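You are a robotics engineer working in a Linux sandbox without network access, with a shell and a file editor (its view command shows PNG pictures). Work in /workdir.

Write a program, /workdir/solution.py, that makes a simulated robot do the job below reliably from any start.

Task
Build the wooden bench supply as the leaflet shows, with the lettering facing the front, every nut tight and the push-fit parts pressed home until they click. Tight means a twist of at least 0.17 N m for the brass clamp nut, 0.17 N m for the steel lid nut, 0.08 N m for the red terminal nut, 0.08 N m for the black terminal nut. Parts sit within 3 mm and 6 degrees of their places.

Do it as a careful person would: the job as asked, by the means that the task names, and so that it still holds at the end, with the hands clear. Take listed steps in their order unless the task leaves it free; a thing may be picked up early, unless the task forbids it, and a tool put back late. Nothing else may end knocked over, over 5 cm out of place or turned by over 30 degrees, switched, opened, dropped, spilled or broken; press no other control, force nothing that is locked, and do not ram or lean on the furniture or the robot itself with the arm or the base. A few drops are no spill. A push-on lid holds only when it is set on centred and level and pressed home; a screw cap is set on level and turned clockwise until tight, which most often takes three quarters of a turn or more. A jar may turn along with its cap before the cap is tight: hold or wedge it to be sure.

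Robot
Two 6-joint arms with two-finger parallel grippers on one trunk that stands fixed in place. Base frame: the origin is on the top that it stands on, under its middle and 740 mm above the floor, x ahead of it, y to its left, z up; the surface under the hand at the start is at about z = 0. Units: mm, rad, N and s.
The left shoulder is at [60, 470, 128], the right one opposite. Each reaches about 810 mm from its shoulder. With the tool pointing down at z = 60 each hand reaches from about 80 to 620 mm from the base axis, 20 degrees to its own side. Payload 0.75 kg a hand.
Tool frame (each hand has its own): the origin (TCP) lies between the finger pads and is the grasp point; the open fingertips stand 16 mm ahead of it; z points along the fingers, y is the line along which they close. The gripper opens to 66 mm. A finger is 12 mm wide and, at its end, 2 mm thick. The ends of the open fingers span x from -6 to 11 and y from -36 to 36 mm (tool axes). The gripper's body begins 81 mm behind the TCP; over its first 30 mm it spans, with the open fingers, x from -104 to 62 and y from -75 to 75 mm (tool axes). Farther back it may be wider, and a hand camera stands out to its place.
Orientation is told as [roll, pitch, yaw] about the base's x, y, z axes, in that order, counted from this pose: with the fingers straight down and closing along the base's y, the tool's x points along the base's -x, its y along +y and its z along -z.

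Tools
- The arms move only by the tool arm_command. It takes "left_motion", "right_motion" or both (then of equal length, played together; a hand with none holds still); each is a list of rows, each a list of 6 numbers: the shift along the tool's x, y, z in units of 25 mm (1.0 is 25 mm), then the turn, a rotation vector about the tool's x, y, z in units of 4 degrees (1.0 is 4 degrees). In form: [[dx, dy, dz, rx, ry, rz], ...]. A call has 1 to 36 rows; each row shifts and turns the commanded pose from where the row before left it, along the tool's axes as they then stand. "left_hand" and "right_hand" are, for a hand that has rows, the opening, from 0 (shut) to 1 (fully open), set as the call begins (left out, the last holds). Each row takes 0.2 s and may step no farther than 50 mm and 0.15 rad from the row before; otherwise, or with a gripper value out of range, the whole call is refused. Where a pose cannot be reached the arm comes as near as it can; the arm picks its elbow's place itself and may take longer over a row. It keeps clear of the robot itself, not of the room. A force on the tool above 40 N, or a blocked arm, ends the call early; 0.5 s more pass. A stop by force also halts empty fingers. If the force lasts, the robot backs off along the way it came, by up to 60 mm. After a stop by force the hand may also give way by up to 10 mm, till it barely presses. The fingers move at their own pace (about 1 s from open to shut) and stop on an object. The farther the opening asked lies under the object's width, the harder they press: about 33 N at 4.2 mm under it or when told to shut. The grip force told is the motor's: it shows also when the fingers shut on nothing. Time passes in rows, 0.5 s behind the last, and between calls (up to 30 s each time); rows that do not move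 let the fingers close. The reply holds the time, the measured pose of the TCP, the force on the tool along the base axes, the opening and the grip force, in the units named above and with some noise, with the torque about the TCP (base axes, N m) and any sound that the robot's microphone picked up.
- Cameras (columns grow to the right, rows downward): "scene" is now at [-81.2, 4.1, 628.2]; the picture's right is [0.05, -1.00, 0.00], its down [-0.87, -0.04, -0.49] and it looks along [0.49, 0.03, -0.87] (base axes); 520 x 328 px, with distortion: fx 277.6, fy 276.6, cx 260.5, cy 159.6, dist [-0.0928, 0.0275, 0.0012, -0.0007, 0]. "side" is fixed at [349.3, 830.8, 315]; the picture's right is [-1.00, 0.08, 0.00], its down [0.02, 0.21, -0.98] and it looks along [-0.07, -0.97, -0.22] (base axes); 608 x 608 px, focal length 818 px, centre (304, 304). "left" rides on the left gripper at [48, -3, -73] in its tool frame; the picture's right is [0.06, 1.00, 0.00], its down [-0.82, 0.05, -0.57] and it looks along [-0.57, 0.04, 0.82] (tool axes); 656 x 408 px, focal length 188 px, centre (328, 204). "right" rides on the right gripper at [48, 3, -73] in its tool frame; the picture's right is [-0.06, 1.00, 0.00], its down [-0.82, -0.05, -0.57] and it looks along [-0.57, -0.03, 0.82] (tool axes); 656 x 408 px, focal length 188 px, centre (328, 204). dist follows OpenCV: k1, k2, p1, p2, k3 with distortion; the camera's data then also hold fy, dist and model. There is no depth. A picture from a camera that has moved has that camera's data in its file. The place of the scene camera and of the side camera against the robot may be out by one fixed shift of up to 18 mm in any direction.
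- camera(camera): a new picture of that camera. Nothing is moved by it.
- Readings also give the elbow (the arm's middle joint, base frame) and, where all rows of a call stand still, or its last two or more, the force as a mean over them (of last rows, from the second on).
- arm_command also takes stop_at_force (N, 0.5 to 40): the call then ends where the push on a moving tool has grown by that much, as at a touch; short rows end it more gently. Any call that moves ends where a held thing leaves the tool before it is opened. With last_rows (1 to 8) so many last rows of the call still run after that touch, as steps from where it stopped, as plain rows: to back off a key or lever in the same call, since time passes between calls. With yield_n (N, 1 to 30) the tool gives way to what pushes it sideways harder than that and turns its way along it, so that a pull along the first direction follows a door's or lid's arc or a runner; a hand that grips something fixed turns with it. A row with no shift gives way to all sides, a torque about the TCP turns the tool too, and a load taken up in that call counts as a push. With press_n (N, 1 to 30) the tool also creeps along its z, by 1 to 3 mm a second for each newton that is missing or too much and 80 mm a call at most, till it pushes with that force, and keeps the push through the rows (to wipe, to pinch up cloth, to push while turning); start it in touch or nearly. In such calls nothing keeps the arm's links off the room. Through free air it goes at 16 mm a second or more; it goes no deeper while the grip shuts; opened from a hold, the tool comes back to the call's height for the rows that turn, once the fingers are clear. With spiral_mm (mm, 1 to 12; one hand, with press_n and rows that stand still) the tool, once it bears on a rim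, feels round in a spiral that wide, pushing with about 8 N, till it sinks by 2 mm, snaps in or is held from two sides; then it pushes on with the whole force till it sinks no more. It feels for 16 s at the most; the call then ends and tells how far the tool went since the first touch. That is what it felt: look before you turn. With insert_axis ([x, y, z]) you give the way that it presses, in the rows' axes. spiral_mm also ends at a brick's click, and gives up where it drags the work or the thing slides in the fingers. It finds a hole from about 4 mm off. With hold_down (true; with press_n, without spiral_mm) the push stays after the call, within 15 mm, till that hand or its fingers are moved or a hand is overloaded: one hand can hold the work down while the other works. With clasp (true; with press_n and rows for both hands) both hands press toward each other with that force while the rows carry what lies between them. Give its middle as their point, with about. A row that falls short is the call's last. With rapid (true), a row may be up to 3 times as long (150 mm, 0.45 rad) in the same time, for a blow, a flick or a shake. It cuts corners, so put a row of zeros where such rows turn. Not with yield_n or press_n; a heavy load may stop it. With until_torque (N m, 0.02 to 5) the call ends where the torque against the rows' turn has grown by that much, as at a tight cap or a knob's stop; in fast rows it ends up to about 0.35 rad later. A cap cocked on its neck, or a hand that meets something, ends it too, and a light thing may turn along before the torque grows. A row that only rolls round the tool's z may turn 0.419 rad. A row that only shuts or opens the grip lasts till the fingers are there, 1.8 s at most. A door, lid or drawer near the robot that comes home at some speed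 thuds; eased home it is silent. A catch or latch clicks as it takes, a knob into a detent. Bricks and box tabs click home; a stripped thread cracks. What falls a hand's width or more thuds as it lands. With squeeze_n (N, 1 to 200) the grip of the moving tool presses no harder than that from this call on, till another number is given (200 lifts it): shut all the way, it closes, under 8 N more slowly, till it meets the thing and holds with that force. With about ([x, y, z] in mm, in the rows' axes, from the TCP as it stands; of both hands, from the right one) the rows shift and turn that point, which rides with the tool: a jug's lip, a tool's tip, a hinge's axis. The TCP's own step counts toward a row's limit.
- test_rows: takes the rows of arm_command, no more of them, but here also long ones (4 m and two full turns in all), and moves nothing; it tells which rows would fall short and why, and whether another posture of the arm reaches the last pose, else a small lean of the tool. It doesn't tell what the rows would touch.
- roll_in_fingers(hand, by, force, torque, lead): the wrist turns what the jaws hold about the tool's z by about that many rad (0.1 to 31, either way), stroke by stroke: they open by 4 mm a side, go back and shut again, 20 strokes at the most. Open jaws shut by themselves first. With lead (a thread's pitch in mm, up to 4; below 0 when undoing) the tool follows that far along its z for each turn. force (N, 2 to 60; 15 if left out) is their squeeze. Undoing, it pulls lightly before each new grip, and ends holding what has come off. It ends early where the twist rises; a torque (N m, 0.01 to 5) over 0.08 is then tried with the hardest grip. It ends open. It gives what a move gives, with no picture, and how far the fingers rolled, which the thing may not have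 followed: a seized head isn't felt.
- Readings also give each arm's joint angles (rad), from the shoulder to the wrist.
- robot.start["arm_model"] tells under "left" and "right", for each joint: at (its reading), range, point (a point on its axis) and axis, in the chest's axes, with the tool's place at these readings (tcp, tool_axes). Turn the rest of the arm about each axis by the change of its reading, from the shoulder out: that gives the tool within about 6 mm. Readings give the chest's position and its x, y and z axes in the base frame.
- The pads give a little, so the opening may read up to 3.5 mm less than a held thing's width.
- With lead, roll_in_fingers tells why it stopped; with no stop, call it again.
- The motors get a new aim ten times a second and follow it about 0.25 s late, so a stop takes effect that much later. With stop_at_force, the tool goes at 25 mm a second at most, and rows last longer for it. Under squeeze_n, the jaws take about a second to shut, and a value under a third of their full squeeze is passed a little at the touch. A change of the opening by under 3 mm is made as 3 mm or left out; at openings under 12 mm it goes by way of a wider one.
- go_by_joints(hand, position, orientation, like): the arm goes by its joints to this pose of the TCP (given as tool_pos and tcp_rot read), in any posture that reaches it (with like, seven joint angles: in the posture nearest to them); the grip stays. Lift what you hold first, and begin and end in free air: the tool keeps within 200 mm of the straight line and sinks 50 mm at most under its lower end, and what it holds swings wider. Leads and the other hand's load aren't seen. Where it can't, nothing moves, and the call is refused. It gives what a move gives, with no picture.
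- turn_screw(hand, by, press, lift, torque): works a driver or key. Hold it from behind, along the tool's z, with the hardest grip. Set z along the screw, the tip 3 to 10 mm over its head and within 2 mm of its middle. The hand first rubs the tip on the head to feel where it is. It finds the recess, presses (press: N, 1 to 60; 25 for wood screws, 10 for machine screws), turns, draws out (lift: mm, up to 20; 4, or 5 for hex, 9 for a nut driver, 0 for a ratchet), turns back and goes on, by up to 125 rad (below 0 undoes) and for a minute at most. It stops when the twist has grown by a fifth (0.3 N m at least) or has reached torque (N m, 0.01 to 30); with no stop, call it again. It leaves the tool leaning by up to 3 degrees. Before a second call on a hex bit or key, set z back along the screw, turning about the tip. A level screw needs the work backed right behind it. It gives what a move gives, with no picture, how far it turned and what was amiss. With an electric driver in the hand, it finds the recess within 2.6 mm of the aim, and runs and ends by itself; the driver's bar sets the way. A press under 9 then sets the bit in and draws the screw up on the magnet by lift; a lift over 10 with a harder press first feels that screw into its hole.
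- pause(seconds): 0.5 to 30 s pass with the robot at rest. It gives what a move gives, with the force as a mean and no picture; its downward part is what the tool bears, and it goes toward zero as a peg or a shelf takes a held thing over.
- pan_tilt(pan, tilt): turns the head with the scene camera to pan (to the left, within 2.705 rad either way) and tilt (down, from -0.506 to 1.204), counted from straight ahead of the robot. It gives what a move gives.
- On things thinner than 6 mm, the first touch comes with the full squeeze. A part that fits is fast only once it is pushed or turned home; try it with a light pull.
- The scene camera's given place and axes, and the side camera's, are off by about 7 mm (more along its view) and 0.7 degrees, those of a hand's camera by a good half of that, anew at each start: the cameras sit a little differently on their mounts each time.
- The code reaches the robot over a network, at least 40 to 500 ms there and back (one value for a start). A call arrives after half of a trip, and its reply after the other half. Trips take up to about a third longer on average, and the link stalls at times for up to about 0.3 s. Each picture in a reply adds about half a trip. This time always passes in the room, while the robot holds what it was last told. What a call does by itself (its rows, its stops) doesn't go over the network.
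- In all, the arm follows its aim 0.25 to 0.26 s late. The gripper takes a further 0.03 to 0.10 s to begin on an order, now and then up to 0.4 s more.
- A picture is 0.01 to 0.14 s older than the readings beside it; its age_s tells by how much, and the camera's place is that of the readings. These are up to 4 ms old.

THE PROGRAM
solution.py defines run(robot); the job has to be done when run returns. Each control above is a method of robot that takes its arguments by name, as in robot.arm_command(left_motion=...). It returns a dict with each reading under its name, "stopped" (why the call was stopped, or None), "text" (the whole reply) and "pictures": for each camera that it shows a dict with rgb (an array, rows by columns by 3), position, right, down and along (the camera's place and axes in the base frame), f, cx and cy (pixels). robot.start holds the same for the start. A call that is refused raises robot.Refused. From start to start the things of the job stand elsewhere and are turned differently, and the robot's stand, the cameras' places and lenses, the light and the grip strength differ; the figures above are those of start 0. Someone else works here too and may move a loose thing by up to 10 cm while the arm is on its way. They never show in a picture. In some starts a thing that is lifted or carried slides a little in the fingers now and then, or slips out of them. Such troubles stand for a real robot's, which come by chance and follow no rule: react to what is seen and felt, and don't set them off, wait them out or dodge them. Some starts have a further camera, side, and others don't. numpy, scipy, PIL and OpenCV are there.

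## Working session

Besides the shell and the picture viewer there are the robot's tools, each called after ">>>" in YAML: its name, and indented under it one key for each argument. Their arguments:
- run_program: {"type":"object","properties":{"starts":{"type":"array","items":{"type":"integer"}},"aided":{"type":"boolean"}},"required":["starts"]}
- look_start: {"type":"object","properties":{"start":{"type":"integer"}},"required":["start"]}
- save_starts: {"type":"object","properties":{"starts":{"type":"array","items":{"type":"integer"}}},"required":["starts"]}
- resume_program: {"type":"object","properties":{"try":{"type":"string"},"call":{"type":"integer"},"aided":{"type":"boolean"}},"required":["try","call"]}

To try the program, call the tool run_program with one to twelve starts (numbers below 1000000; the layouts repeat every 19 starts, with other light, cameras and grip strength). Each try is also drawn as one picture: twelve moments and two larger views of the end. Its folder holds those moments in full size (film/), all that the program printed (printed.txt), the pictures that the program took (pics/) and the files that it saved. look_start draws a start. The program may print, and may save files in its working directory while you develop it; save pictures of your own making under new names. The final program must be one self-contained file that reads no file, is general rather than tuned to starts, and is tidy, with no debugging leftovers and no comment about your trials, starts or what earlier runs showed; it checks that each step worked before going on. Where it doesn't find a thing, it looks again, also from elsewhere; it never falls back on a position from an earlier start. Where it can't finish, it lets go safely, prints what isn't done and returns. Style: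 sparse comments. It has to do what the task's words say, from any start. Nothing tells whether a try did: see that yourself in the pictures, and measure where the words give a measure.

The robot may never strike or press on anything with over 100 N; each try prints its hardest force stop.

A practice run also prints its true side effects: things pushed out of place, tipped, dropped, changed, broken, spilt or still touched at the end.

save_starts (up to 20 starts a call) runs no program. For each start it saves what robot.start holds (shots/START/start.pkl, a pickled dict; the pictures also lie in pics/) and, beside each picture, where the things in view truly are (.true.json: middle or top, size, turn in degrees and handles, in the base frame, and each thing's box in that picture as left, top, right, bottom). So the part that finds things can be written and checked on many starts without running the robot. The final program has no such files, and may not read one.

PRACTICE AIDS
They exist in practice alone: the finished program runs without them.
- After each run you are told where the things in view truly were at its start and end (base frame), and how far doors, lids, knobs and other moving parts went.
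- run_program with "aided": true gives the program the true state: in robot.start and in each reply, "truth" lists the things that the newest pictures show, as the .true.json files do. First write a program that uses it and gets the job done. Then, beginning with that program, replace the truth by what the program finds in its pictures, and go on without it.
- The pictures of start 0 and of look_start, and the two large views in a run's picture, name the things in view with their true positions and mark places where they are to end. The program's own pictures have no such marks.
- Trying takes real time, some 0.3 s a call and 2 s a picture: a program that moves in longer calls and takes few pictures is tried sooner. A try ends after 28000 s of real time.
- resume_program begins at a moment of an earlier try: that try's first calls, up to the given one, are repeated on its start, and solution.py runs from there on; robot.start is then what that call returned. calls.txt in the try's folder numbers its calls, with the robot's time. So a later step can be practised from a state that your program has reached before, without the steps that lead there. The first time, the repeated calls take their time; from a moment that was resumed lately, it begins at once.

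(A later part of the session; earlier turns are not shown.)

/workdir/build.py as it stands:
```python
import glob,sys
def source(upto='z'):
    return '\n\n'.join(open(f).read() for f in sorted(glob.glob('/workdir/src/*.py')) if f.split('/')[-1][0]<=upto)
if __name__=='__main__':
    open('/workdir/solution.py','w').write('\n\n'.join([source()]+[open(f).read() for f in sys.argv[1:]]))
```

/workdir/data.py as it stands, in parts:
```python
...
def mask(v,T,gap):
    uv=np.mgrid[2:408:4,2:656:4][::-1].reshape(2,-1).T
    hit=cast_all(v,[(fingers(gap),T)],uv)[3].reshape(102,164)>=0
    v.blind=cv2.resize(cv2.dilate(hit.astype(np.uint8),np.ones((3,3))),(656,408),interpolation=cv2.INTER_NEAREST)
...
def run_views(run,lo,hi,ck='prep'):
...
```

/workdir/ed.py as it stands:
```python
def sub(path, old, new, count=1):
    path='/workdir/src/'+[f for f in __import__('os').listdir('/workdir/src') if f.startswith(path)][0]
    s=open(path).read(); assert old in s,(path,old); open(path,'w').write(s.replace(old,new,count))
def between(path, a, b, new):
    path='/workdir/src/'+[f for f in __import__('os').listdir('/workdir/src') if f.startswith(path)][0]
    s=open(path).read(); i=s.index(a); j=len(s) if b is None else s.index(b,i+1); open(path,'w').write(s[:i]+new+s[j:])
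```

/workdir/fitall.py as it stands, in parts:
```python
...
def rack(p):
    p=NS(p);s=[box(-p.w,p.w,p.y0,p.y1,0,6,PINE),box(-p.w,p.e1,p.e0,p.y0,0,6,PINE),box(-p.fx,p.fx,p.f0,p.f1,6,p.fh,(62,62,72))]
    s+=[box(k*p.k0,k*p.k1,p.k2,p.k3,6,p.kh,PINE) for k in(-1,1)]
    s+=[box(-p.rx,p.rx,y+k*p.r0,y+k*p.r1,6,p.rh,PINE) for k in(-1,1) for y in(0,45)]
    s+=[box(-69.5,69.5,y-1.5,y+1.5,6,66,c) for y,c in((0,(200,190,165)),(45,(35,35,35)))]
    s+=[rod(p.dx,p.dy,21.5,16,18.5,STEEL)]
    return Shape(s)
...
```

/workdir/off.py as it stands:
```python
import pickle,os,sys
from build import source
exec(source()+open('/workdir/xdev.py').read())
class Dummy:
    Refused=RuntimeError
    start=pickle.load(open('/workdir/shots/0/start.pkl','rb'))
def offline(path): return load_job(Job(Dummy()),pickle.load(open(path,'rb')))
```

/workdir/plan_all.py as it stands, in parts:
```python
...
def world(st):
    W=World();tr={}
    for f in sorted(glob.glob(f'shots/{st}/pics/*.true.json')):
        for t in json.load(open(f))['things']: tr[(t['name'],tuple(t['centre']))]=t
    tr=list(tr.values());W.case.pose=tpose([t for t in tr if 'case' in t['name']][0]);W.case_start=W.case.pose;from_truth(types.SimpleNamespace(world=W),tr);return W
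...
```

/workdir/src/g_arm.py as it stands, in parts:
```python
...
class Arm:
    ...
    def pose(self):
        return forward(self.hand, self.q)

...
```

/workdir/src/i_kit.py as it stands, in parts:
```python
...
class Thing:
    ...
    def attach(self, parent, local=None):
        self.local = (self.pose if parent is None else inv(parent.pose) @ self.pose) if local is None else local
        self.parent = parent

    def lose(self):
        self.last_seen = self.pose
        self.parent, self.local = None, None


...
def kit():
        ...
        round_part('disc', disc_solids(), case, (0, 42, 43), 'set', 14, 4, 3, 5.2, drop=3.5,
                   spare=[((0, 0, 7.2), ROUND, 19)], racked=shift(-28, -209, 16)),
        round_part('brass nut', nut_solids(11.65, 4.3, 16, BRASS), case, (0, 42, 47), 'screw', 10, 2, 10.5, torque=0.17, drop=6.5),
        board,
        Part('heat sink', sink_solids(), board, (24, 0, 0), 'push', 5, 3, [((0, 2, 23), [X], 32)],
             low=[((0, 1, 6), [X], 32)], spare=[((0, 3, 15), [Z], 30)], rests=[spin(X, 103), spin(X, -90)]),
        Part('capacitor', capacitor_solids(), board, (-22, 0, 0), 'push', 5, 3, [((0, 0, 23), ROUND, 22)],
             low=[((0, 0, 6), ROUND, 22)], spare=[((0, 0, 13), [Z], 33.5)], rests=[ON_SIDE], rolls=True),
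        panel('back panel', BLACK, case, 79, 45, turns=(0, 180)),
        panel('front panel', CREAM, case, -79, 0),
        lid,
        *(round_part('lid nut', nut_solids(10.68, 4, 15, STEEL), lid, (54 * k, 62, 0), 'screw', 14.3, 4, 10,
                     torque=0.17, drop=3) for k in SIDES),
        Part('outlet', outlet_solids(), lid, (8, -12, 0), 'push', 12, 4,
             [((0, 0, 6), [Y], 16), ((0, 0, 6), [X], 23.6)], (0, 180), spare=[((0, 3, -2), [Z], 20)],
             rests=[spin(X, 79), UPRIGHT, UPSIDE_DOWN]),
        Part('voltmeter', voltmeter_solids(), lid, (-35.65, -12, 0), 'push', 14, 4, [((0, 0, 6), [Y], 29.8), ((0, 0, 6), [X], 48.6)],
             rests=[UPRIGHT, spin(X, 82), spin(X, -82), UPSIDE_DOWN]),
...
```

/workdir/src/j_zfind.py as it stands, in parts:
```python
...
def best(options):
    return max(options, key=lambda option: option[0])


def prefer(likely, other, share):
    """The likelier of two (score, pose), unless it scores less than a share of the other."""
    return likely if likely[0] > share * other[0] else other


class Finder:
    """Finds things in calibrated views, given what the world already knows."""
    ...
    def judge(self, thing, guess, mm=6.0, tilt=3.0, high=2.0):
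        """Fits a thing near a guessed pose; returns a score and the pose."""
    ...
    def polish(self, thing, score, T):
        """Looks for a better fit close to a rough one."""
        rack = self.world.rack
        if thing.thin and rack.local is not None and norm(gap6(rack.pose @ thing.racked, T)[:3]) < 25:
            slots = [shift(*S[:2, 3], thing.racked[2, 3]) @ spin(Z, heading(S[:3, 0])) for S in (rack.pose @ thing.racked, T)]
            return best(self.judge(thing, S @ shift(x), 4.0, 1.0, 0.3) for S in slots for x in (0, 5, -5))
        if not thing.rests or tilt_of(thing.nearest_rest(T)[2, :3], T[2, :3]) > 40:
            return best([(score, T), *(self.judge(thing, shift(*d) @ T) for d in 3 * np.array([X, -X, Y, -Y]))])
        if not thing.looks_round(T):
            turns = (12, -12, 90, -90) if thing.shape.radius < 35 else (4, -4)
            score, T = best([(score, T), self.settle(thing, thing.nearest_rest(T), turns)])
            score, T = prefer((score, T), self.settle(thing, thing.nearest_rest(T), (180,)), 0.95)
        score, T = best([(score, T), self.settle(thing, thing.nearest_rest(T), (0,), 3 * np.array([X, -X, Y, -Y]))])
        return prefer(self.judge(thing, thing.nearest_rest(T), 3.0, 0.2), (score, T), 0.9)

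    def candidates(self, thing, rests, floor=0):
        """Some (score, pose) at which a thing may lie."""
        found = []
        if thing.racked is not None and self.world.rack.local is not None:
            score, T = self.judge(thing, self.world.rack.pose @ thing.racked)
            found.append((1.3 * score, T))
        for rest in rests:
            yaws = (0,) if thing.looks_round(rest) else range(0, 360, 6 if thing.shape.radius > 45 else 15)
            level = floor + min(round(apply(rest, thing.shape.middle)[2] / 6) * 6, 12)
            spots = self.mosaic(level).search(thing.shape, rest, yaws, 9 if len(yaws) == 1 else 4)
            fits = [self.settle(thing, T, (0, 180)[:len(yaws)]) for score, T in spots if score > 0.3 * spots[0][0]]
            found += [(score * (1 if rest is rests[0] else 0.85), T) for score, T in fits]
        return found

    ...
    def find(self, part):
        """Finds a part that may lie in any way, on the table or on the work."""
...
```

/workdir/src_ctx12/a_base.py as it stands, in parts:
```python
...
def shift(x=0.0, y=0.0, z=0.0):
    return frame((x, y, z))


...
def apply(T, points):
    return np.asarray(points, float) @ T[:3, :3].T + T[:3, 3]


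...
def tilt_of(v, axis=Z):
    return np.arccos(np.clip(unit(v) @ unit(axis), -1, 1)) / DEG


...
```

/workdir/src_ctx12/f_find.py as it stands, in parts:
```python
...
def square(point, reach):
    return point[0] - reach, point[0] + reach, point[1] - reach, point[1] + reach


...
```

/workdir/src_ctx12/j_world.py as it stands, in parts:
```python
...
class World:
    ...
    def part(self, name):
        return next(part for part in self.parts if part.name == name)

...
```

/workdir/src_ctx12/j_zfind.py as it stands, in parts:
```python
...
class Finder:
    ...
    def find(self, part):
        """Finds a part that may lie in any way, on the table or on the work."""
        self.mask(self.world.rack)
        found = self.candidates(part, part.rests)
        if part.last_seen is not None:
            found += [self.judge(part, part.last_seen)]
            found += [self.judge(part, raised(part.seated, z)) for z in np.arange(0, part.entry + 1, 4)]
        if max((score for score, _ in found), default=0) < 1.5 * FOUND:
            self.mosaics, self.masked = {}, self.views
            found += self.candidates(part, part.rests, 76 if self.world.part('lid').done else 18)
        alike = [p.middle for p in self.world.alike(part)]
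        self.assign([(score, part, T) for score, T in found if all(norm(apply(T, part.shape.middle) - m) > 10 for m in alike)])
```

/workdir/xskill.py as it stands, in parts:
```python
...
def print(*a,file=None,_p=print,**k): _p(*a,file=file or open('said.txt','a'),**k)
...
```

View /workdir/v/a.png

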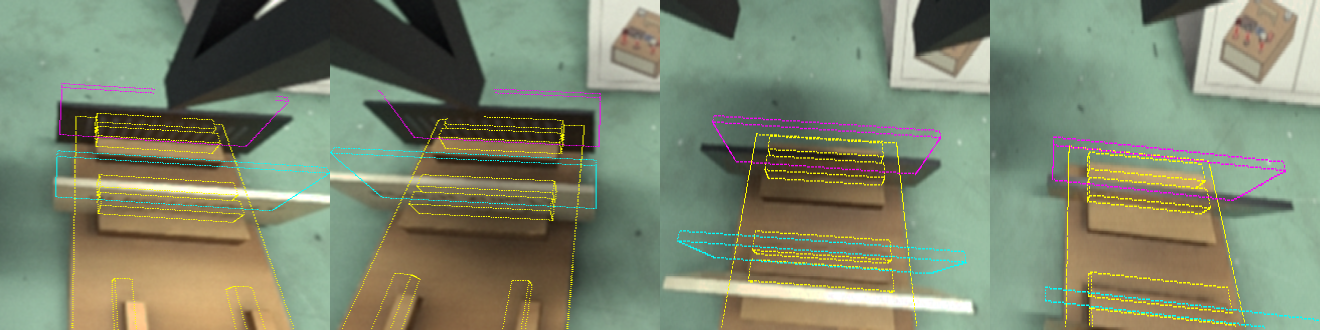

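```bash
cd /workdir; cat > t2.py <<'E'
from ed import *
sub('j_zfind',"""        rack = self.world.rack
        self.mask(rack)
        if part.racked is not None and rack.local is not None:
            guesses = [shift(*d) @ rack.pose for d in 10 * np.array([0 * X, X, -X, Y, -Y])]
            rack.pose = best(self.judge(rack, T, 10.0, 0.5, 0.5) for T in guesses)[1]
        found = self.candidates(part, part.rests)""","""        self.mask(self.world.rack)
        found = self.candidates(part, part.rests)""")
sub('j_zfind',"""            score, T = self.judge(thing, self.world.rack.pose @ thing.racked)
""","""            offsets = (0, 6, -6, 12, -12, 18, -18) if thing.thin and thing.last_seen is not None else (0,)
            score, T = best(self.judge(thing, self.world.rack.pose @ thing.racked @ shift(y=y)) for y in offsets)
""")
sub('j_zfind',"""            return best(self.judge(thing, S @ shift(x), 4.0, 1.0, 0.3) for S in slots for x in (0, 5, -5))""","""            return prefer(best(self.judge(thing, S @ shift(x), 4.0, 1.0, 0.3) for S in slots for x in (0, 5, -5)), (score, T), 0.6)""")
E
python3 t2.py; cat > t.py <<'E'
from data import *
import off,time
j,V=run_views('040_start125',926,979,'held6');W=j.world
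for name in('back panel','front panel'):
    p=W.part(name);p.attach(None,p.last_seen if name[0]=='b' else p.pose);p.lose();pt=apply(p.last_seen,p.shape.middle)
    for U in(V[:5],V[5:]):
        F=off.Finder(W,U,square(pt,190));F.mask(W.rack);c=F.candidates(p,p.rests);F.find(p);print(name,round(c[0][0],2),p.local is not None and (p.middle,tilt_of(p.pose[:3,2]),F.judge(p,p.pose)[0]));L=p.last_seen
        if p.local is not None: p.lose();p.last_seen=L
E
python3 t.py
```

```text
back panel 0.42 (array([421. , 151.2,  34.8]), np.float64(5.16050606161646), np.float64(0.3239034824553073))
back panel 0.47 (array([421. , 151.2,  33.6]), np.float64(4.85620330606422), np.float64(0.36133643007423727))
front panel 0.73 (array([375.7, 149.3,  35. ]), np.float64(4.591024800314903), np.float64(0.5563885646637764))
front panel 0.65 (array([375.7, 149.2,  36.9]), np.float64(4.581854464335692), np.float64(0.49635642942392866))
```

```bash
cd /workdir && ls && wc -l src/*.py && cat build.py
```

```text
__pycache__
an1.py
an2.py
an3.py
ba0.py
build.py
cal.py
cal0.py
cols.py
cols2.py
dall.sh
data.py
det.py
dev.py
e1.py
e10.py
e11.py
e2.py
e3.py
e4.py
e5.py
e6.py
e7.py
e8.py
e9.py
ed.py
fing0.py
fing1.py
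fitall.py
fitcase.py
fitcase2.py
geo.py
jl.py
lint.py
m_old.txt
mont.py
nt.sh
off.py
pall.sh
pic.py
pics
plan_all.py
plot.py
rc.py
rd.py
rd2.py
rec.py
res.sh
runs
shots
show.py
sk.py
solution.py
src
src_ctx10
src_ctx11
src_ctx12
src_ctx5
src_ctx6
src_ctx7
src_ctx8
src_ctx9
src_old
start0
t.py
t2.py
tools_truth.py
tq.py
tq2.py
tq3.py
tq4.py
tq5.py
tq6.py
tq7.py
up.py
v
xdev.py
xlib.py
xskill.py
    82 src/a_base.py
    93 src/b_kin.py
   110 src/c_shape.py
   196 src/d_view.py
   152 src/e_models.py
   146 src/f_find.py
   237 src/g_arm.py
   113 src/h_calib.py
   149 src/i_kit.py
   112 src/j_world.py
   117 src/j_zfind.py
   261 src/k_plan.py
   320 src/l_hands.py
   259 src/m_seat.py
   112 src/n_job.py
  2459 total
import glob,sys
def source(upto='z'):
    return '\n\n'.join(open(f).read() for f in sorted(glob.glob('/workdir/src/*.py')) if f.split('/')[-1][0]<=upto)
if __name__=='__main__':
    open('/workdir/solution.py','w').write('\n\n'.join([source()]+[open(f).read() for f in sys.argv[1:]]))
```

```bash
cd /workdir && python3 lint.py; cat src/a_base.py src/g_arm.py src/j_world.py
```

```text
undefined []
unused ['run']
long [] lines 2487
"""Builds the wooden bench supply with two arms, guided by the hand cameras."""
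import contextlib
import copy
import functools
import itertools

import cv2
import numpy as np
from scipy.optimize import least_squares
from scipy.spatial.transform import Rotation

DEG = np.pi / 180
X, Y, Z = np.eye(3)
DOWN = np.diag([-1.0, 1.0, -1.0])
norm = np.linalg.norm


def unit(v):
    return np.asarray(v, float) / max(norm(v), 1e-9)


def rot(v):
    return cv2.Rodrigues(np.asarray(v, float))[0]


def rotvec(R):
    return Rotation.from_matrix(R[:3, :3]).as_rotvec()


def frame(p=(0, 0, 0), R=None):
    T = np.eye(4)
    T[:3, 3] = p
    if R is not None:
        T[:3, :3] = R[:3, :3]
    return T


def spin(axis, degrees):
    return frame(R=rot(np.asarray(axis, float) * degrees * DEG))


def shift(x=0.0, y=0.0, z=0.0):
    return frame((x, y, z))


def inv(T):
    return frame(-T[:3, :3].T @ T[:3, 3], T[:3, :3].T)


def apply(T, points):
    return np.asarray(points, float) @ T[:3, :3].T + T[:3, 3]


def nudge(T, d):
    """Shifts and turns a pose about its own origin, in the outer frame's axes."""
    return frame(T[:3, 3] + d[:3], rot(d[3:]) @ T[:3, :3])


def gap6(A, B):
    """The nudge that takes pose A to pose B."""
    return np.r_[B[:3, 3] - A[:3, 3], rotvec(B[:3, :3] @ A[:3, :3].T)]


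def raised(T, mm):
    return shift(z=mm) @ T


def wrap(a, period=360.0):
    return (a + period / 2) % period - period / 2


def heading(v):
    return np.arctan2(v[1], v[0]) / DEG


def tilt_of(v, axis=Z):
    return np.arccos(np.clip(unit(v) @ unit(axis), -1, 1)) / DEG


def lean(a, b):
    """The least rotation that takes direction a to direction b."""
    return rot(unit(np.cross(a, b)) * tilt_of(a, b) * DEG)
# ---------------------------------------------------------------- driving an arm

STIFFNESS = 200000.0


class Trouble(Exception):
    """A step did not work out."""


class Link:
    """The robot and its newest readings."""

    def __init__(self, robot):
        self.robot, self.reply, self.awaited = robot, robot.start, None

    def ask(self, control, **arguments):
        """Calls a control, and marks the awaited part as fast if it is heard to click."""
        try:
            reply = getattr(self.robot, control)(**arguments)
        except self.robot.Refused as error:
            raise Trouble(f'{control} was refused: {error}')
        if self.awaited and any(sound in reply['text'] for sound in ('click', 'snap')):
            self.awaited.fast = True
        return reply

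    def call(self, control, **arguments):
        self.reply = self.ask(control, **arguments)
        return self.reply

    def picture(self, camera):
        return self.ask('camera', camera=camera)['pictures'][camera]


class Arm:
    """One arm. Its poses are true ones: the readings plus the calibrated joint offsets."""

    def __init__(self, link, hand):
        self.link, self.hand = link, hand
        self.offsets, self.mount, self.gains = np.zeros(6), np.eye(4), np.ones(3)
        self.camera = inv(self.read_pose()) @ View(link.reply['pictures'][hand]).pose
        self.aim, self.held, self.hold, self.width = self.reading(), None, None, 0.0
        self.drags, self.clarity = [], 0.0

    def get(self, name):
        return np.array(self.link.reply[f'{self.hand}_{name}'])

    def read_pose(self):
        return frame(self.get('tool_pos'), Rotation.from_euler('xyz', self.get('tcp_rot')).as_matrix() @ DOWN)

    def reading(self):
        q = joints(self.hand, self.read_pose())
        return np.delete(self.get('joint angles'), 2) if q is None else q

    @property
    def q(self):
        return self.reading() + self.offsets

    @property
    def pose(self):
        return forward(self.hand, self.q)

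    @property
    def gap(self):
        return self.width if self.held else float(self.get('finger_gap'))

    @property
    def parked(self):
        return norm(gap6(self.pose, home(self.hand))[:3]) < 30

    @property
    def bulk(self):
        return [(fingers(round(self.gap)), self.pose), (gripper_body(), self.pose)]

    def friction(self, q):
        """How far each motor's aim must lead before the joint follows; at the shoulder it grows with the load."""
        reach = UPPER * np.sin(q[1] + CRANK) + FORE / 2 * np.sin(q[1] + q[2])
        return np.array([4.0, 2.8 + 0.024 * abs(reach), 4.0, 2.0, 1.5, 4.0]) / 1000

    def solve(self, T):
        if slack(self.hand, T) < -0.2:
            raise Trouble(f'the {self.hand} arm cannot reach {T[:3, 3].round()}')
        return joints(self.hand, T)

    def send(self, rows, aim, **options):
        """One call of the arm; tells whether nothing stopped it, and raises Trouble if the held part is gone."""
        reply = self.link.call('arm_command', **{f'{self.hand}_motion': np.array(rows).tolist()}, **options)
        stopped = reply['stopped'] or 'out of reach' in reply['text']
        self.aim = self.reading() if stopped else aim
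        if self.held and self.get('finger_gap') < max(0.8 * self.width - 3, 0.5):
            part, self.held = self.held, None
            part.lose()
            raise Trouble(f'the {part.name} slipped out of the fingers')
        return not stopped

    def play(self, aims, **options):
        """Sends the motors through some joint aims, one row each; tells whether nothing stopped them."""
        aims = np.clip(aims, JOINT_LOW + 0.01, JOINT_HIGH - 0.01)
        aims = [q for a, b in zip([self.aim, *aims], aims) for q in self.leg(a, b, 48.0, 0.145)]
        for k in range(0, len(aims), 36):
            chain = [self.aim, *aims[k:k + 36]]
            poses = [forward(self.hand, q) for q in chain]
            steps = [inv(A) @ B for A, B in zip(poses, poses[1:])]
            if not self.send([[*(D[:3, 3] / 25), *(rotvec(D) / (4 * DEG))] for D in steps], chain[-1], **options):
                return False
        return True

    def follow(self, path, free=True, **options):
        """Takes the joints along a path, with each aim ahead by the joint's friction."""
        last, lead, aims = self.q, self.aim - self.reading(), []
        way, friction = np.zeros(6), self.friction(path[-1])
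        for q in path:
            moves = np.abs(q - last) > 0.0005 + 0.1 * friction
            way, last = np.where(moves, np.sign(q - last), way), np.where(moves, q, last)
            aims.append(last - self.offsets + np.where(way == 0, lead, way * friction))
        done = self.play(aims + aims[-1:], **options)
        if done and free:
            lead = self.aim - self.reading()
            self.aim -= np.where(way == 0, lead - np.clip(lead, -friction, friction), 0.8 * (lead - way * friction))
        return done

    def leg(self, start, goal, mm, rad):
        """Joint angles from start to goal, in steps that shift and turn the tool by no more than this."""
        count, excess = 1, 1.0
        while excess >= 1:
            count = int(np.ceil(count * excess))
            path = np.linspace(start, goal, count + 1)
            frames = [forward(self.hand, q) for q in path]
            steps = np.array([gap6(A, B) for A, B in zip(frames, frames[1:])])
            excess = max(norm(steps[:, :3], axis=1).max() / mm, norm(steps[:, 3:], axis=1).max() / rad,
                         np.abs(path[1] - path[0]).max() / (1.2 * rad)) + 1e-6
        return list(path[1:])

    def joint_path(self, poses, pace):
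        goals = [self.solve(T) for T in poses]
        return [q for a, b in zip([self.q, *goals], goals) for q in self.leg(a, b, pace, 0.12)]

    def move(self, *poses, pace=36.0, **options):
        """Goes through some poses, resting at each so that no corner is cut."""
        goals, path = [self.solve(T) for T in poses], []
        for a, b in zip([self.q, *goals], goals):
            path += [a, a][:len(path)] + self.leg(a, b, pace, 0.12)
        return self.follow(path, **options)

    def line(self, T, pace=8.0, **options):
        start = self.pose
        way = gap6(start, T)
        count = int(max(norm(way[:3]) / pace, norm(way[3:]) / 0.1)) + 1
        return self.follow([self.solve(nudge(start, way * (k + 1) / count)) for k in range(count)], **options)

    def lift(self, mm, pace=6.0):
        self.line(within_reach(self.hand, raised(self.pose, mm), OVERSTRETCHED), pace)

    def settle(self, T, within=0.9):
        for _ in range(4):
            if norm(gap6(self.pose @ shift(z=12), T @ shift(z=12))[:3]) > within:
                self.follow([self.solve(T)])

    def fine_step(self, T, point):
        """The step of the shoulder and the wrist that brings a point of the tool and its heading to pose T."""
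        spot, q, which = shift(*point), self.q, [1, 3, 4, 5]
        for _ in range(2):
            here, J = forward(self.hand, q), jacobian(self.hand, q)[:, which]
            J = np.r_[J[:3] + np.cross(J[3:].T, here[:3, :3] @ point).T, J[5:]]
            q[which] += np.linalg.solve(J, gap6(here @ spot, T @ spot)[[0, 1, 2, 5]])
        return q - self.q, -1 / J[2, 0]

    def close_in(self, T, point=(0, 0, 12), above=0.0, within=0.4, tries=6):
        """Comes down to some height over a pose, on the arc along which the shoulder alone reaches it."""
        q = self.solve(T)
        per_mm = self.fine_step(T, point)[1] * np.eye(6)[1]
        for _ in range(3):
            self.follow(self.leg(self.q, q - per_mm * (above + 5), 4.0, 0.1))
            if np.abs(self.fine_step(T, point)[0][3:5]).max() < 0.015:
                break
        for k in range(tries):
            step = self.fine_step(T, point)[0] - per_mm * above
            aside, high = 215 * norm(step[3:5]), step[1] / per_mm[1]
            if aside < within * (1 + 0.1 * k) and -1.2 < high < 0.8:
                break
            step[1] *= not -1.2 < high < 0.8
            self.follow([self.q + step])
        return 215 * norm(self.fine_step(T, point)[0][3:5])

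    def dip(self, mm, newtons=0.0, wiggle=0.0, gap=None):
        """Lowers the tool by the shoulder alone, and on by what makes it push, while the wrist circles and twists by some mm."""
        J = jacobian(self.hand, self.q)
        lever = -J[2, 1]
        step = np.eye(6)[1] * (mm / lever + newtons * lever / STIFFNESS)
        path = [self.q + step * k for k in np.linspace(0, 1, min(int(abs(step[1] * lever) / 2), 6) + 2)[1:]]
        for k in range(1, 22 * (wiggle > 0)):
            size = wiggle * min(k / 11, 1, (21 - k) / 3)
            aside = np.linalg.solve(J[:2, 3:5], size * np.array([np.cos(k * 0.9), np.sin(k * 0.9)]))
            path.append(self.q + step + np.r_[0, 0, 0, aside, 0.02 * size * np.sin(k * 1.3)])
        if gap is None:
            return self.follow(path, free=False)
        return self.follow([self.q] + path, free=False, **{f'{self.hand}_hand': gap / 66})

    def relax(self):
        """Takes back whatever the motors push with."""
        rest = 0.3 * self.friction(self.q)
        self.play([self.reading() + np.clip(self.aim - self.reading(), -rest, rest)] * 2)

    def roll(self, to, pace=0.4, gap=None, still=0, **options):
        """Sets the grip, then turns the last joint alone to a clockwise angle; tells whether nothing stopped it."""
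        way = to - SIDE[self.hand] * self.aim[5]
        count = min(int(abs(way) / pace) + 1, 32)
        rows = [[0, 0, 0, 0, 0, way / count / (4 * DEG)]] * count
        rows += [[0] * 6] * still
        if gap is not None:
            rows, options[f'{self.hand}_hand'] = [[0] * 6] * 2 + rows, gap / 66
        return self.send(rows, np.r_[self.aim[:5], SIDE[self.hand] * to], **options)

    @property
    def rolled(self):
        return SIDE[self.hand] * self.reading()[5]

    @property
    def twist(self):
        """The clockwise torque that the last joint gives."""
        return -self.get('wrist_torque') @ self.read_pose()[:3, 2]

    def grip(self, gap, **options):
        self.play([self.aim], **{f'{self.hand}_hand': float(np.clip(gap / 66, 0, 1))}, **options)
        return float(self.get('finger_gap'))

    def look(self):
        view = View(self.link.picture(self.hand), self.gains)
        view.arm, view.gap = self, round(self.gap * 2) / 2
        view.reading = joints(self.hand, view.pose @ inv(self.camera))
        return self.locate(view)

    def locate(self, view):
        """Places a view by the present calibration and marks the fingers in it."""
        view.tool = forward(self.hand, view.reading + self.offsets)
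        view.pose = view.tool @ self.mount @ self.camera
        view.hide([(fingers(view.gap), view.tool)])
        return view
# ---------------------------------------------------------------- clearance and paths

MARGIN = 14.0


@functools.lru_cache(None)
def hand_points(gap):
    """Points on the gripper, and the berth that each one needs."""
    points = np.r_[fingers(gap).skin(3.0), gripper_body().skin(9.0)]
    return points, 0.4 + 0.04 * (16.5 - points[:, 2])


class World:
    """What is known of the things on the table."""

    def __init__(self):
        self.case, self.parts = kit()
        self.rack, self.stand = Thing('rack', rack_solids()), Thing('stand', stand_solids())
        self.stand.pose = np.eye(4)
        self.things = [self.case, *self.parts, self.rack, self.stand]
        self.members, self.case_start = ((), self.case.shape), None

    def part(self, name):
        return next(part for part in self.parts if part.name == name)

    def work(self):
        """The case with all that is fixed to it, as one shape."""
        members = tuple(p for p in self.parts if p.done)
        if members != self.members[0]:
            solids = [s.moved(inv(self.case.pose) @ t.pose) for t in (self.case, *members) for s in t.shape.solids]
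            self.members = members, Shape(solids)
        return self.members[1]

    def add_fixture(self, name, solids):
        self.things.append(Thing(name, solids))
        self.things[-1].pose = np.eye(4)

    def placed(self, *without):
        """(shape, pose) of every thing whose place is known and that no hand holds."""
        return [(t.shape, t.pose) for t in self.things
                if t.local is not None and t not in without and not isinstance(t.parent, Arm)]

    def near(self, point, reach, *without):
        return [(s, T) for s, T in self.placed(*without) if norm(apply(T, s.middle) - point) < s.radius + reach]

    def loose(self, near, reach):
        """The other parts that lie about within reach of a thing, the nearest first."""
        gaps = [(p.shape.distance(apply(inv(p.pose) @ near.pose, near.shape.skin(5.0)), reach).min(), p)
                for p in self.parts if p is not near and p.local is not None and p.parent is None]
        return [p for gap, p in sorted(gaps, key=lambda g: g[0]) if gap < reach]

    def alike(self, part):
        """The other parts of about its size whose places are known."""
        return [p for p in self.parts if p is not part and p.local is not None and abs(p.shape.radius - part.shape.radius) < 4]

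    @staticmethod
    def rise(thing, T, shape, P):
        """How far a thing must rise from pose T to lie on top of a shape at pose P."""
        points = apply(T, thing.shape.skin(5.0))
        sky = points.mean(0) + 3000 * Z
        depth = shape.cast(apply(inv(P), sky), (points - sky) @ P[:3, :3])[0]
        return 3000 * (1 - np.percentile(np.minimum(depth, 1), 4))

    def support(self, thing, T):
        others = self.near(apply(T, thing.shape.middle), thing.shape.radius, thing)
        return max((self.rise(thing, T, shape, P) for shape, P in others), default=0.0)

    def covers(self, part):
        """The loose parts that lie on a part."""
        return [p for p in self.loose(part, 8.0)
                if p.middle[2] > part.middle[2] + 2 and self.rise(part, part.pose, p.shape, p.pose) > 0]

    @staticmethod
    def rooms(points, berth, obstacles):
        """The spare room between some points and the table and each obstacle."""
        middle = (points.min(0) + points.max(0)) / 2
        reach = norm(points - middle, axis=1).max() + 28
        return np.array([(points[:, 2] - berth).min()] + [
            (shape.distance(apply(inv(T), points), 28.0) - berth).min()
            for shape, T in obstacles if norm(apply(T, shape.middle) - middle) < reach + shape.radius])

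    def hand_rooms(self, T, gap, obstacles, held=None):
        points, berth = hand_points(round(gap))
        if held:
            skin = apply(held.local, held.shape.skin(5.0))
            points, berth = np.r_[points, skin], np.r_[berth, np.full(len(skin), 2.0)]
        return self.rooms(apply(T, points), berth, obstacles)

    def room(self, arm, T, obstacles):
        return self.hand_rooms(T, arm.gap, obstacles, arm.held).min()

    def route(self, arm, goal, more=()):
        """Poses that lead an arm to the goal clear of everything; near the ends it may be as close as they are."""
        obstacles, start = [*self.placed(), *more], arm.pose
        ends = [(T[:3, 3], self.room(arm, T, obstacles)) for T in (start, goal)]
        best, most = [], -np.inf
        for rise in (None, 0, 35, 70, 110, 160):
            level = max(start[2, 3], goal[2, 3]) + (rise or 0)
            via = [] if rise is None else [within_reach(arm.hand, raised(T, level - T[2, 3]))
                                           for T in (start, goal) if level > T[2, 3] + 1]
            if all(slack(arm.hand, T) > -0.1 for T in via):
                spare = np.inf
                for T in (forward(arm.hand, q) for q in arm.joint_path(via + [goal], 14.0)):
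                    needed = min(MARGIN, *(r - 1.5 + 0.5 * norm(T[:2, 3] - p[:2]) for p, r in ends))
                    spare = min(spare, self.room(arm, T, obstacles) - needed)
                    if spare < min(most, 0):
                        break
                if spare > most:
                    best, most = via, spare
                if spare >= 0:
                    break
        return best + [goal]
```

```bash
cd /workdir && cat src/l_hands.py
```

```text
# ---------------------------------------------------------------- handling parts

SURVEY = [(150, 60, 0), (300, 60, 0), (430, 60, 0), (430, 220, 0), (430, 380, 0), (290, 380, 0), (290, 220, 0),
          (150, 220, 0), (200, 330, 90), (160, 160, 150)]
FAR = [(550, 380, 0), (550, 260, 0), (520, 140, 0)]
BESIDE = [(-40, 45), (-40, -45), (-55, 0), (-25, 70), (-25, -70), (55, 0)]
WIDE = [(0, 105), (0, -105), (40, 90), (40, -90)]
SLIDES = [(0, 3, 0), (0, 7, 0), (0, -4, 0), (4, 0, 0), (-4, 0, 0), (0, 1, 10), (0, 1, -10), (0, 2, 22), (0, 2, -22)]


class Hands:
    """Looking at parts, taking them and letting them go."""

    def __init__(self, robot):
        self.link, self.world = Link(robot), World()
        self.arms = [Arm(self.link, hand) for hand in SIDE]
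        self.planner = Planner(self.world, self.arms)

    def other(self, arm):
        return self.arms[1 - self.arms.index(arm)]

    def go(self, arm, goal):
        if not arm.move(*self.world.route(arm, goal, self.other(arm).bulk)):
            raise Trouble(f'the {arm.hand} arm was stopped on its way')

    def park(self, arm):
        if not arm.parked:
            self.go(arm, home(arm.hand))

    def views_from(self, arm, places):
        """Views from high over some (x, y, yaw)."""
        views = []
        self.park(self.other(arm))
        arm.grip(66)
        for x, y, yaw in places:
            T = within_reach(arm.hand, tool((x, y, 165), yaw, -10))
            if slack(arm.hand, T) > 0 and self.world.room(arm, T, self.world.placed()) > MARGIN:
                self.go(arm, T)
                views.append(arm.look())
        return views

    def survey(self, places):
        return [view for arm in self.arms for s in [SIDE[arm.hand]]
                for view in self.views_from(arm, [(x, -s * y, s * yaw) for x, y, yaw in places])]

    def views_around(self, point):
        """Views by the nearer free hand of the surroundings of a point."""
        arm = min((arm for arm in self.arms if not arm.held), key=lambda arm: norm(point - shoulder(arm.hand)))
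        places = np.array([(-60, 70), (-60, -70), (50, -70), (50, 70), (0, 0)]) + point[:2]
        return self.views_from(arm, [(x, y, 0) for x, y in np.clip(places, (130, -400), (560, 400))])

    def find(self, part):
        """Looks for a part near where it was last, then all over the table."""
        if part.last_seen is not None:
            point = apply(part.last_seen, part.shape.middle)
            Finder(self.world, self.views_around(point), square(point, 190)).find(part)
        if part.local is None:
            finder = Finder(self.world, self.survey(SURVEY + FAR))
            finder.find(part)
            if part.local is None:
                for other in self.world.alike(part):
                    if other.parent is None:
                        other.lose()
                finder.find_all()
        if part.local is None:
            raise Trouble(f'the {part.name} was not found')

    def find_case(self):
        case, work = self.world.case, self.world.work()
        views = self.views_around(case.middle)
        yaws = heading(case.pose[:3, 0]) + np.arange(-48, 49, 6)
        guesses = [T for _, T in Mosaic(views, 40, square(case.middle, 240), 3.0).search(work, np.eye(4), yaws, 4)]
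        prior = belief((20, 20, 1.5), (0.5, 0.5, 15))
        fit = max((Fit(work, views, T, prior, (), (16, 10, 6, 3, 2), spacing=4) for T in [case.pose, *guesses]), key=lambda f: f.score)
        if fit.score > 0.22:
            case.pose = fit.pose

    def look_beside(self, arm, T, rise):
        """Views from beside a working pose; from farther out if the hand holds something large."""
        views, obstacles = [], self.world.placed()
        places, count = (WIDE, 2) if arm.held and arm.held.shape.radius > 100 else (BESIDE, 1)
        flat = lean(T[:3, 2], -Z) @ T[:3, :3]
        for more, aside in itertools.product((15, 45, 80), places):
            eye = frame(T[:3, 3] + flat[:, :2] @ aside + Z * (rise + more), T)
            if len(views) < count and slack(arm.hand, eye) > 0 and self.world.room(arm, eye, obstacles) > MARGIN:
                self.go(arm, eye)
                views.append(arm.look())
        return views

    def look_down(self, arm, T, rise):
        self.go(arm, within_reach(arm.hand, raised(T, rise)))
        return arm.look()

    def fit(self, thing, views, prior, anchor, guess=None, spans=(8, 4, 2)):
        others = self.world.near(apply(anchor, thing.shape.middle), thing.shape.radius + 80, thing)
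        return Fit(thing.shape, views, anchor if guess is None else guess, prior, others, spans, anchor)

    def measure(self, part, views):
        """Refines the poses of a loose part and its neighbours; tells whether it is still there."""
        finder = Finder(self.world, views)
        for neighbour in self.world.loose(part, 35.0):
            score, T = finder.judge(neighbour, neighbour.pose)
            if score > FOUND:
                neighbour.pose = T
        score, T = finder.polish(part, *finder.judge(part, part.pose))
        if score > 0.8 * FOUND:
            part.pose = T
        return score > 0.8 * FOUND

    def track(self, host, views, mm=3.0, search=True):
        """Moves the case, with all that is on it, to where the views show it, and above all one of its members."""
        case, work = self.world.case, self.world.work()
        others = self.world.near(case.middle, 200, case, *self.world.members[0])
        level = shift(*case.pose[:2, 3]) @ spin(Z, heading(case.pose[:3, 0]))
        fit = Fit(work, views, case.pose, belief((mm, mm, 1.5), (0.5, 0.5, mm / 1.5)), others, (6, 3, 2), level, 3.5)
        pivot = shift(*views[-1].tool[:3, 3])
        for reach, turn in ((7, 7), (16, 14), (28, 22)):
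            if fit.score > 0.3 or not search:
                break
            guesses = [shift(*rot(Z * k * np.pi / 3) @ X * reach) @ level for k in range(6)]
            guesses += [pivot @ spin(Z, turn * k) @ inv(pivot) @ level for k in SIDES]
            prior = belief((20, 20, 1.5), (0.5, 0.5, 15))
            fit = max(fit, *(Fit(work, views, g, prior, others, (16, 10, 6, 3, 2), spacing=4) for g in guesses), key=lambda f: f.score)
        if fit.score > 0.2 and fit.count > 60:
            case.pose = fit.pose
        elif search:
            self.find_case()
            raise Trouble('the case was not seen where it had been')
        if host is not case:
            case.pose = self.fit(host, views, belief(0.8, 0.4), host.pose, spans=(3, 2)).pose @ inv(host.local)
        return fit

    def clear_height(self, arm, part, T):
        """How far above a working pose the open hand is clear of everything."""
        top, obstacles = part.top - apply(T, (0, 0, 16.5))[2], self.world.placed()
        return next((h for h in top + np.arange(20, 80, 10) if self.world.room(arm, raised(T, h), obstacles) > 7), top + 80)

    def approach(self, arm, part, grip):
        """Brings the open hand over a grip and returns the views on the way."""
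        self.park(self.other(arm))
        arm.grip(66)
        T = part.pose @ grip.pose
        rise = self.clear_height(arm, part, T)
        return self.look_beside(arm, T, rise) + [self.look_down(arm, T, rise)]

    def fetch(self, part, arm, grip, leeway):
        """Lifts a loose part; tells whether it lay as it should for this grip, within some leeway in the grip's cost."""
        cost = self.planner.pick_cost(part, grip)
        if not self.measure(part, self.approach(arm, part, grip)):
            part.lose()
            return False
        if self.planner.pick_cost(part, grip) > cost + leeway or reach_cost(arm.hand, part.pose @ grip.pose) == np.inf:
            return False
        self.pick(arm, part, grip)
        arm.lift(25 + part.engaged * (part.entry - part.height), 5.0)
        self.check_hold(arm, arm.look())
        return True

    def pick(self, arm, part, grip):
        part.last_seen, T = part.pose, part.pose @ grip.pose
        tips = apply(T, (0, 0, 16.5))[2]
        arm.grip(grip.opening)
        arm.line(raised(T, max(part.top - tips + 5, 9)), 6.0)
        arm.line(raised(T, 8), 4.0)
        arm.close_in(T, within=0.6, tries=7)
        if not 1.2 < tips < part.top - 2:
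            arm.dip(1.5, 1.5)
        if norm(gap6(arm.pose, T)[:3]) > 6:
            self.planner.failed.append(T)
            raise Trouble(f'the hand did not get to the {part.name}')
        self.clasp(arm, part, grip)

    def clasp(self, arm, part, grip):
        """Shuts the fingers, which centre the part between them."""
        gap = arm.grip(0)
        if not max(grip.width - 4.5, 0.5) < gap < grip.width + 2.5:
            self.planner.failed.append(part.pose @ grip.pose)
            arm.grip(grip.opening)
            raise Trouble(f'the {part.name} did not come between the fingers')
        arm.held, arm.width, arm.hold, arm.clarity = part, grip.width, grip, 0.0
        part.attach(arm)
        point = apply(part.local, grip.point)
        squared = frame(point * (1, 0, 1), lean(part.local[:3, :3] @ grip.pose[:3, 1], Y))
        part.local = squared @ shift(*-point) @ part.local

    def check_hold(self, arm, view, pushed=False):
        """Refines how a part lies in the fingers, where it may have slid; a panel seen edge on does not show that."""
        part, T, edge_on = arm.held, view.tool @ arm.held.local, arm.held.thin and view.arm is arm
        tilt = 1.0 if part.way == 'screw' else 2.5
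        spreads = ((0.05, 0.25, 0.05), (0.6, 0.05, 0.6)) if edge_on else ((1.5, 0.25, 1.0 + pushed), (0.6, tilt, 0.6))
        prior = belief(*spreads, view.tool, apply(view.tool, (0, 0, 12)) - T[:3, 3])
        others = self.world.near(T[:3, 3], part.shape.radius + 80)
        fit, still = (Fit(part.shape, [view], T, prior * k, others) for k in (1, 400))
        slides = [view.tool @ shift(x, 0, 12 + z) @ spin(Y, turn) @ shift(z=-12) @ part.local for x, z, turn in SLIDES if not edge_on]

        def merit(f):
            return f.score * min(f.count / max(still.count, 1), 1) - 0.003 * norm(gap6(T, f.pose)[3:]) / DEG

        slid = max([fit, *(Fit(part.shape, [view], guess, prior, others) for guess in slides)], key=merit)
        trust = 1 if merit(fit) > 1.15 * still.score + 0.03 else min(fit.score / 0.45, 1) ** 2
        if merit(slid) > 1.15 * max(merit(fit), still.score) + 0.03:
            fit, trust = slid, 1
        part.local = nudge(part.local, trust * gap6(part.local, inv(view.tool) @ fit.pose))
        if part.name == 'capacitor':
            part.local = part.local @ spin(Z, stripe_turn(view, view.tool @ part.local))
        view.hide([(fingers(view.gap), view.tool), (part.shape, view.tool @ part.local)])
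        arm.clarity = max(arm.clarity, fit.score * (view.arm is arm))
        return fit

    def release(self, arm, parent=None, spare=9):
        part = arm.held
        arm.relax()
        part.attach(parent)
        arm.held = None
        arm.grip(arm.width + spare)

    def put_down(self, arm, Q):
        part = arm.held
        self.check_hold(arm, self.look_down(arm, Q @ inv(part.local), 30))
        T = Q @ inv(part.local)
        arm.line(raised(T, 10), 4.0)
        arm.close_in(T, apply(part.local, part.shape.middle), 2.0, 1.5, 3)
        arm.dip(5, 2)
        if arm.pose[2, 3] > T[2, 3] + 12:
            raise Trouble(f'the {part.name} did not get down to the table')
        self.release(arm)
        part.pose = part.nearest_rest(part.pose) if part.rests else Q
        arm.lift(30)

    def stow(self, arm):
        plan = self.planner.resting(arm)
        if not plan:
            raise Trouble(f'no place was found for the {arm.held.name}')
        self.park(self.other(arm))
        self.put_down(arm, *plan)

    def meet(self, giver, part, taken, H):
        """Brings a carried part to pose H and grips it there with the other hand too."""
        taker = self.other(giver)
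        self.go(giver, H @ inv(part.local))
        self.check_hold(giver, giver.look())
        taker.grip(taken.opening)
        self.go(taker, backed(part.pose @ taken.pose, 50))
        P, held, others = part.pose, part.local, [(fingers(round(giver.gap)), giver.pose)]
        for back in (20, 0):
            view = taker.look()
            fit = max((Fit(part.shape, [view], shift(*d) @ P, belief(3, 1.5), others, anchor=P)
                       for d in 4 * np.array([0 * X, X, -X, Y, -Y, Z, -Z])), key=lambda f: f.score)
            P = fit.pose
            taker.line(backed(P @ taken.pose, back), 4.0)
        taker.settle(P @ taken.pose)
        part.pose = P
        try:
            self.clasp(taker, part, taken)
        except Trouble:
            part.local = held
            taker.line(backed(taker.pose, 50), 6.0)
            raise
        return taker

    def hand_over(self, giver, given, taken, H):
        taker = self.meet(giver, giver.held, taken, H)
        giver.held = None
        giver.relax()
        giver.grip(given.opening)
        giver.line(backed(giver.pose, 50), 6.0)
        self.park(giver)
        self.check_hold(taker, taker.look())

    def take(self, part):
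        """Gets a part into a hand with a grip that can seat it, by way of the other hand or the table if need be."""
        planner = self.planner
        if not planner.finals(part, 1):
            raise Trouble(f'the seat of the {part.name} is out of reach')
        for leeway in range(2, 32, 3):
            for arm in sorted(self.arms, key=lambda arm: arm.held is part):
                if arm.held is part and arm.hold in seat_grips(part):
                    return arm
                passing = arm.held is part and planner.handover(part, (arm, arm.hold))
                if passing:
                    self.hand_over(*passing)
                    return self.other(arm)
                if arm.held:
                    self.stow(arm)
            if part.local is None:
                self.find(part)
            blockers = self.world.covers(part)
            direct = not blockers and planner.direct(part)[1]
            passing = not blockers and not direct and part.low and planner.handover(part)
            if direct or passing:
                self.fetch(part, *(direct or passing[:2]), leeway)
            else:
                self.rearrange(part, blockers, leeway)
        raise Trouble(f'the {part.name} could not be taken')

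    def rearrange(self, part, blockers, leeway):
        """Lays a part down anew, or else what is in its way."""
        moved, plan = part, not blockers and part.rests and self.planner.closer(part)[1]
        for blocker in blockers or self.world.loose(part, 40.0):
            if not plan and blocker.rests:
                moved, plan = blocker, self.planner.aside(blocker)[1]
        part.shuffles += 1
        if not plan or part.shuffles > 8:
            part.lose()
            raise Trouble(f'the {part.name} did not come free' if plan else f'no grip was found for the {part.name}')
        if self.fetch(moved, *plan[:2], leeway):
            self.put_down(plan[0], plan[2])

    def slide_case(self):
        """Draws the case closer if its nuts would be out of easy reach."""
        case, plan = self.world.case, self.planner.case_move()
        if plan:
            arm, grip, goal = plan
            self.track(case, self.approach(arm, case, grip))
            self.pick(arm, case, grip)
            arm.line(goal @ inv(case.local), 3.0, free=False)
            self.release(arm)
            arm.lift(50)
            arm.grip(66)
            self.track(case, [arm.look()], 5.0)
```

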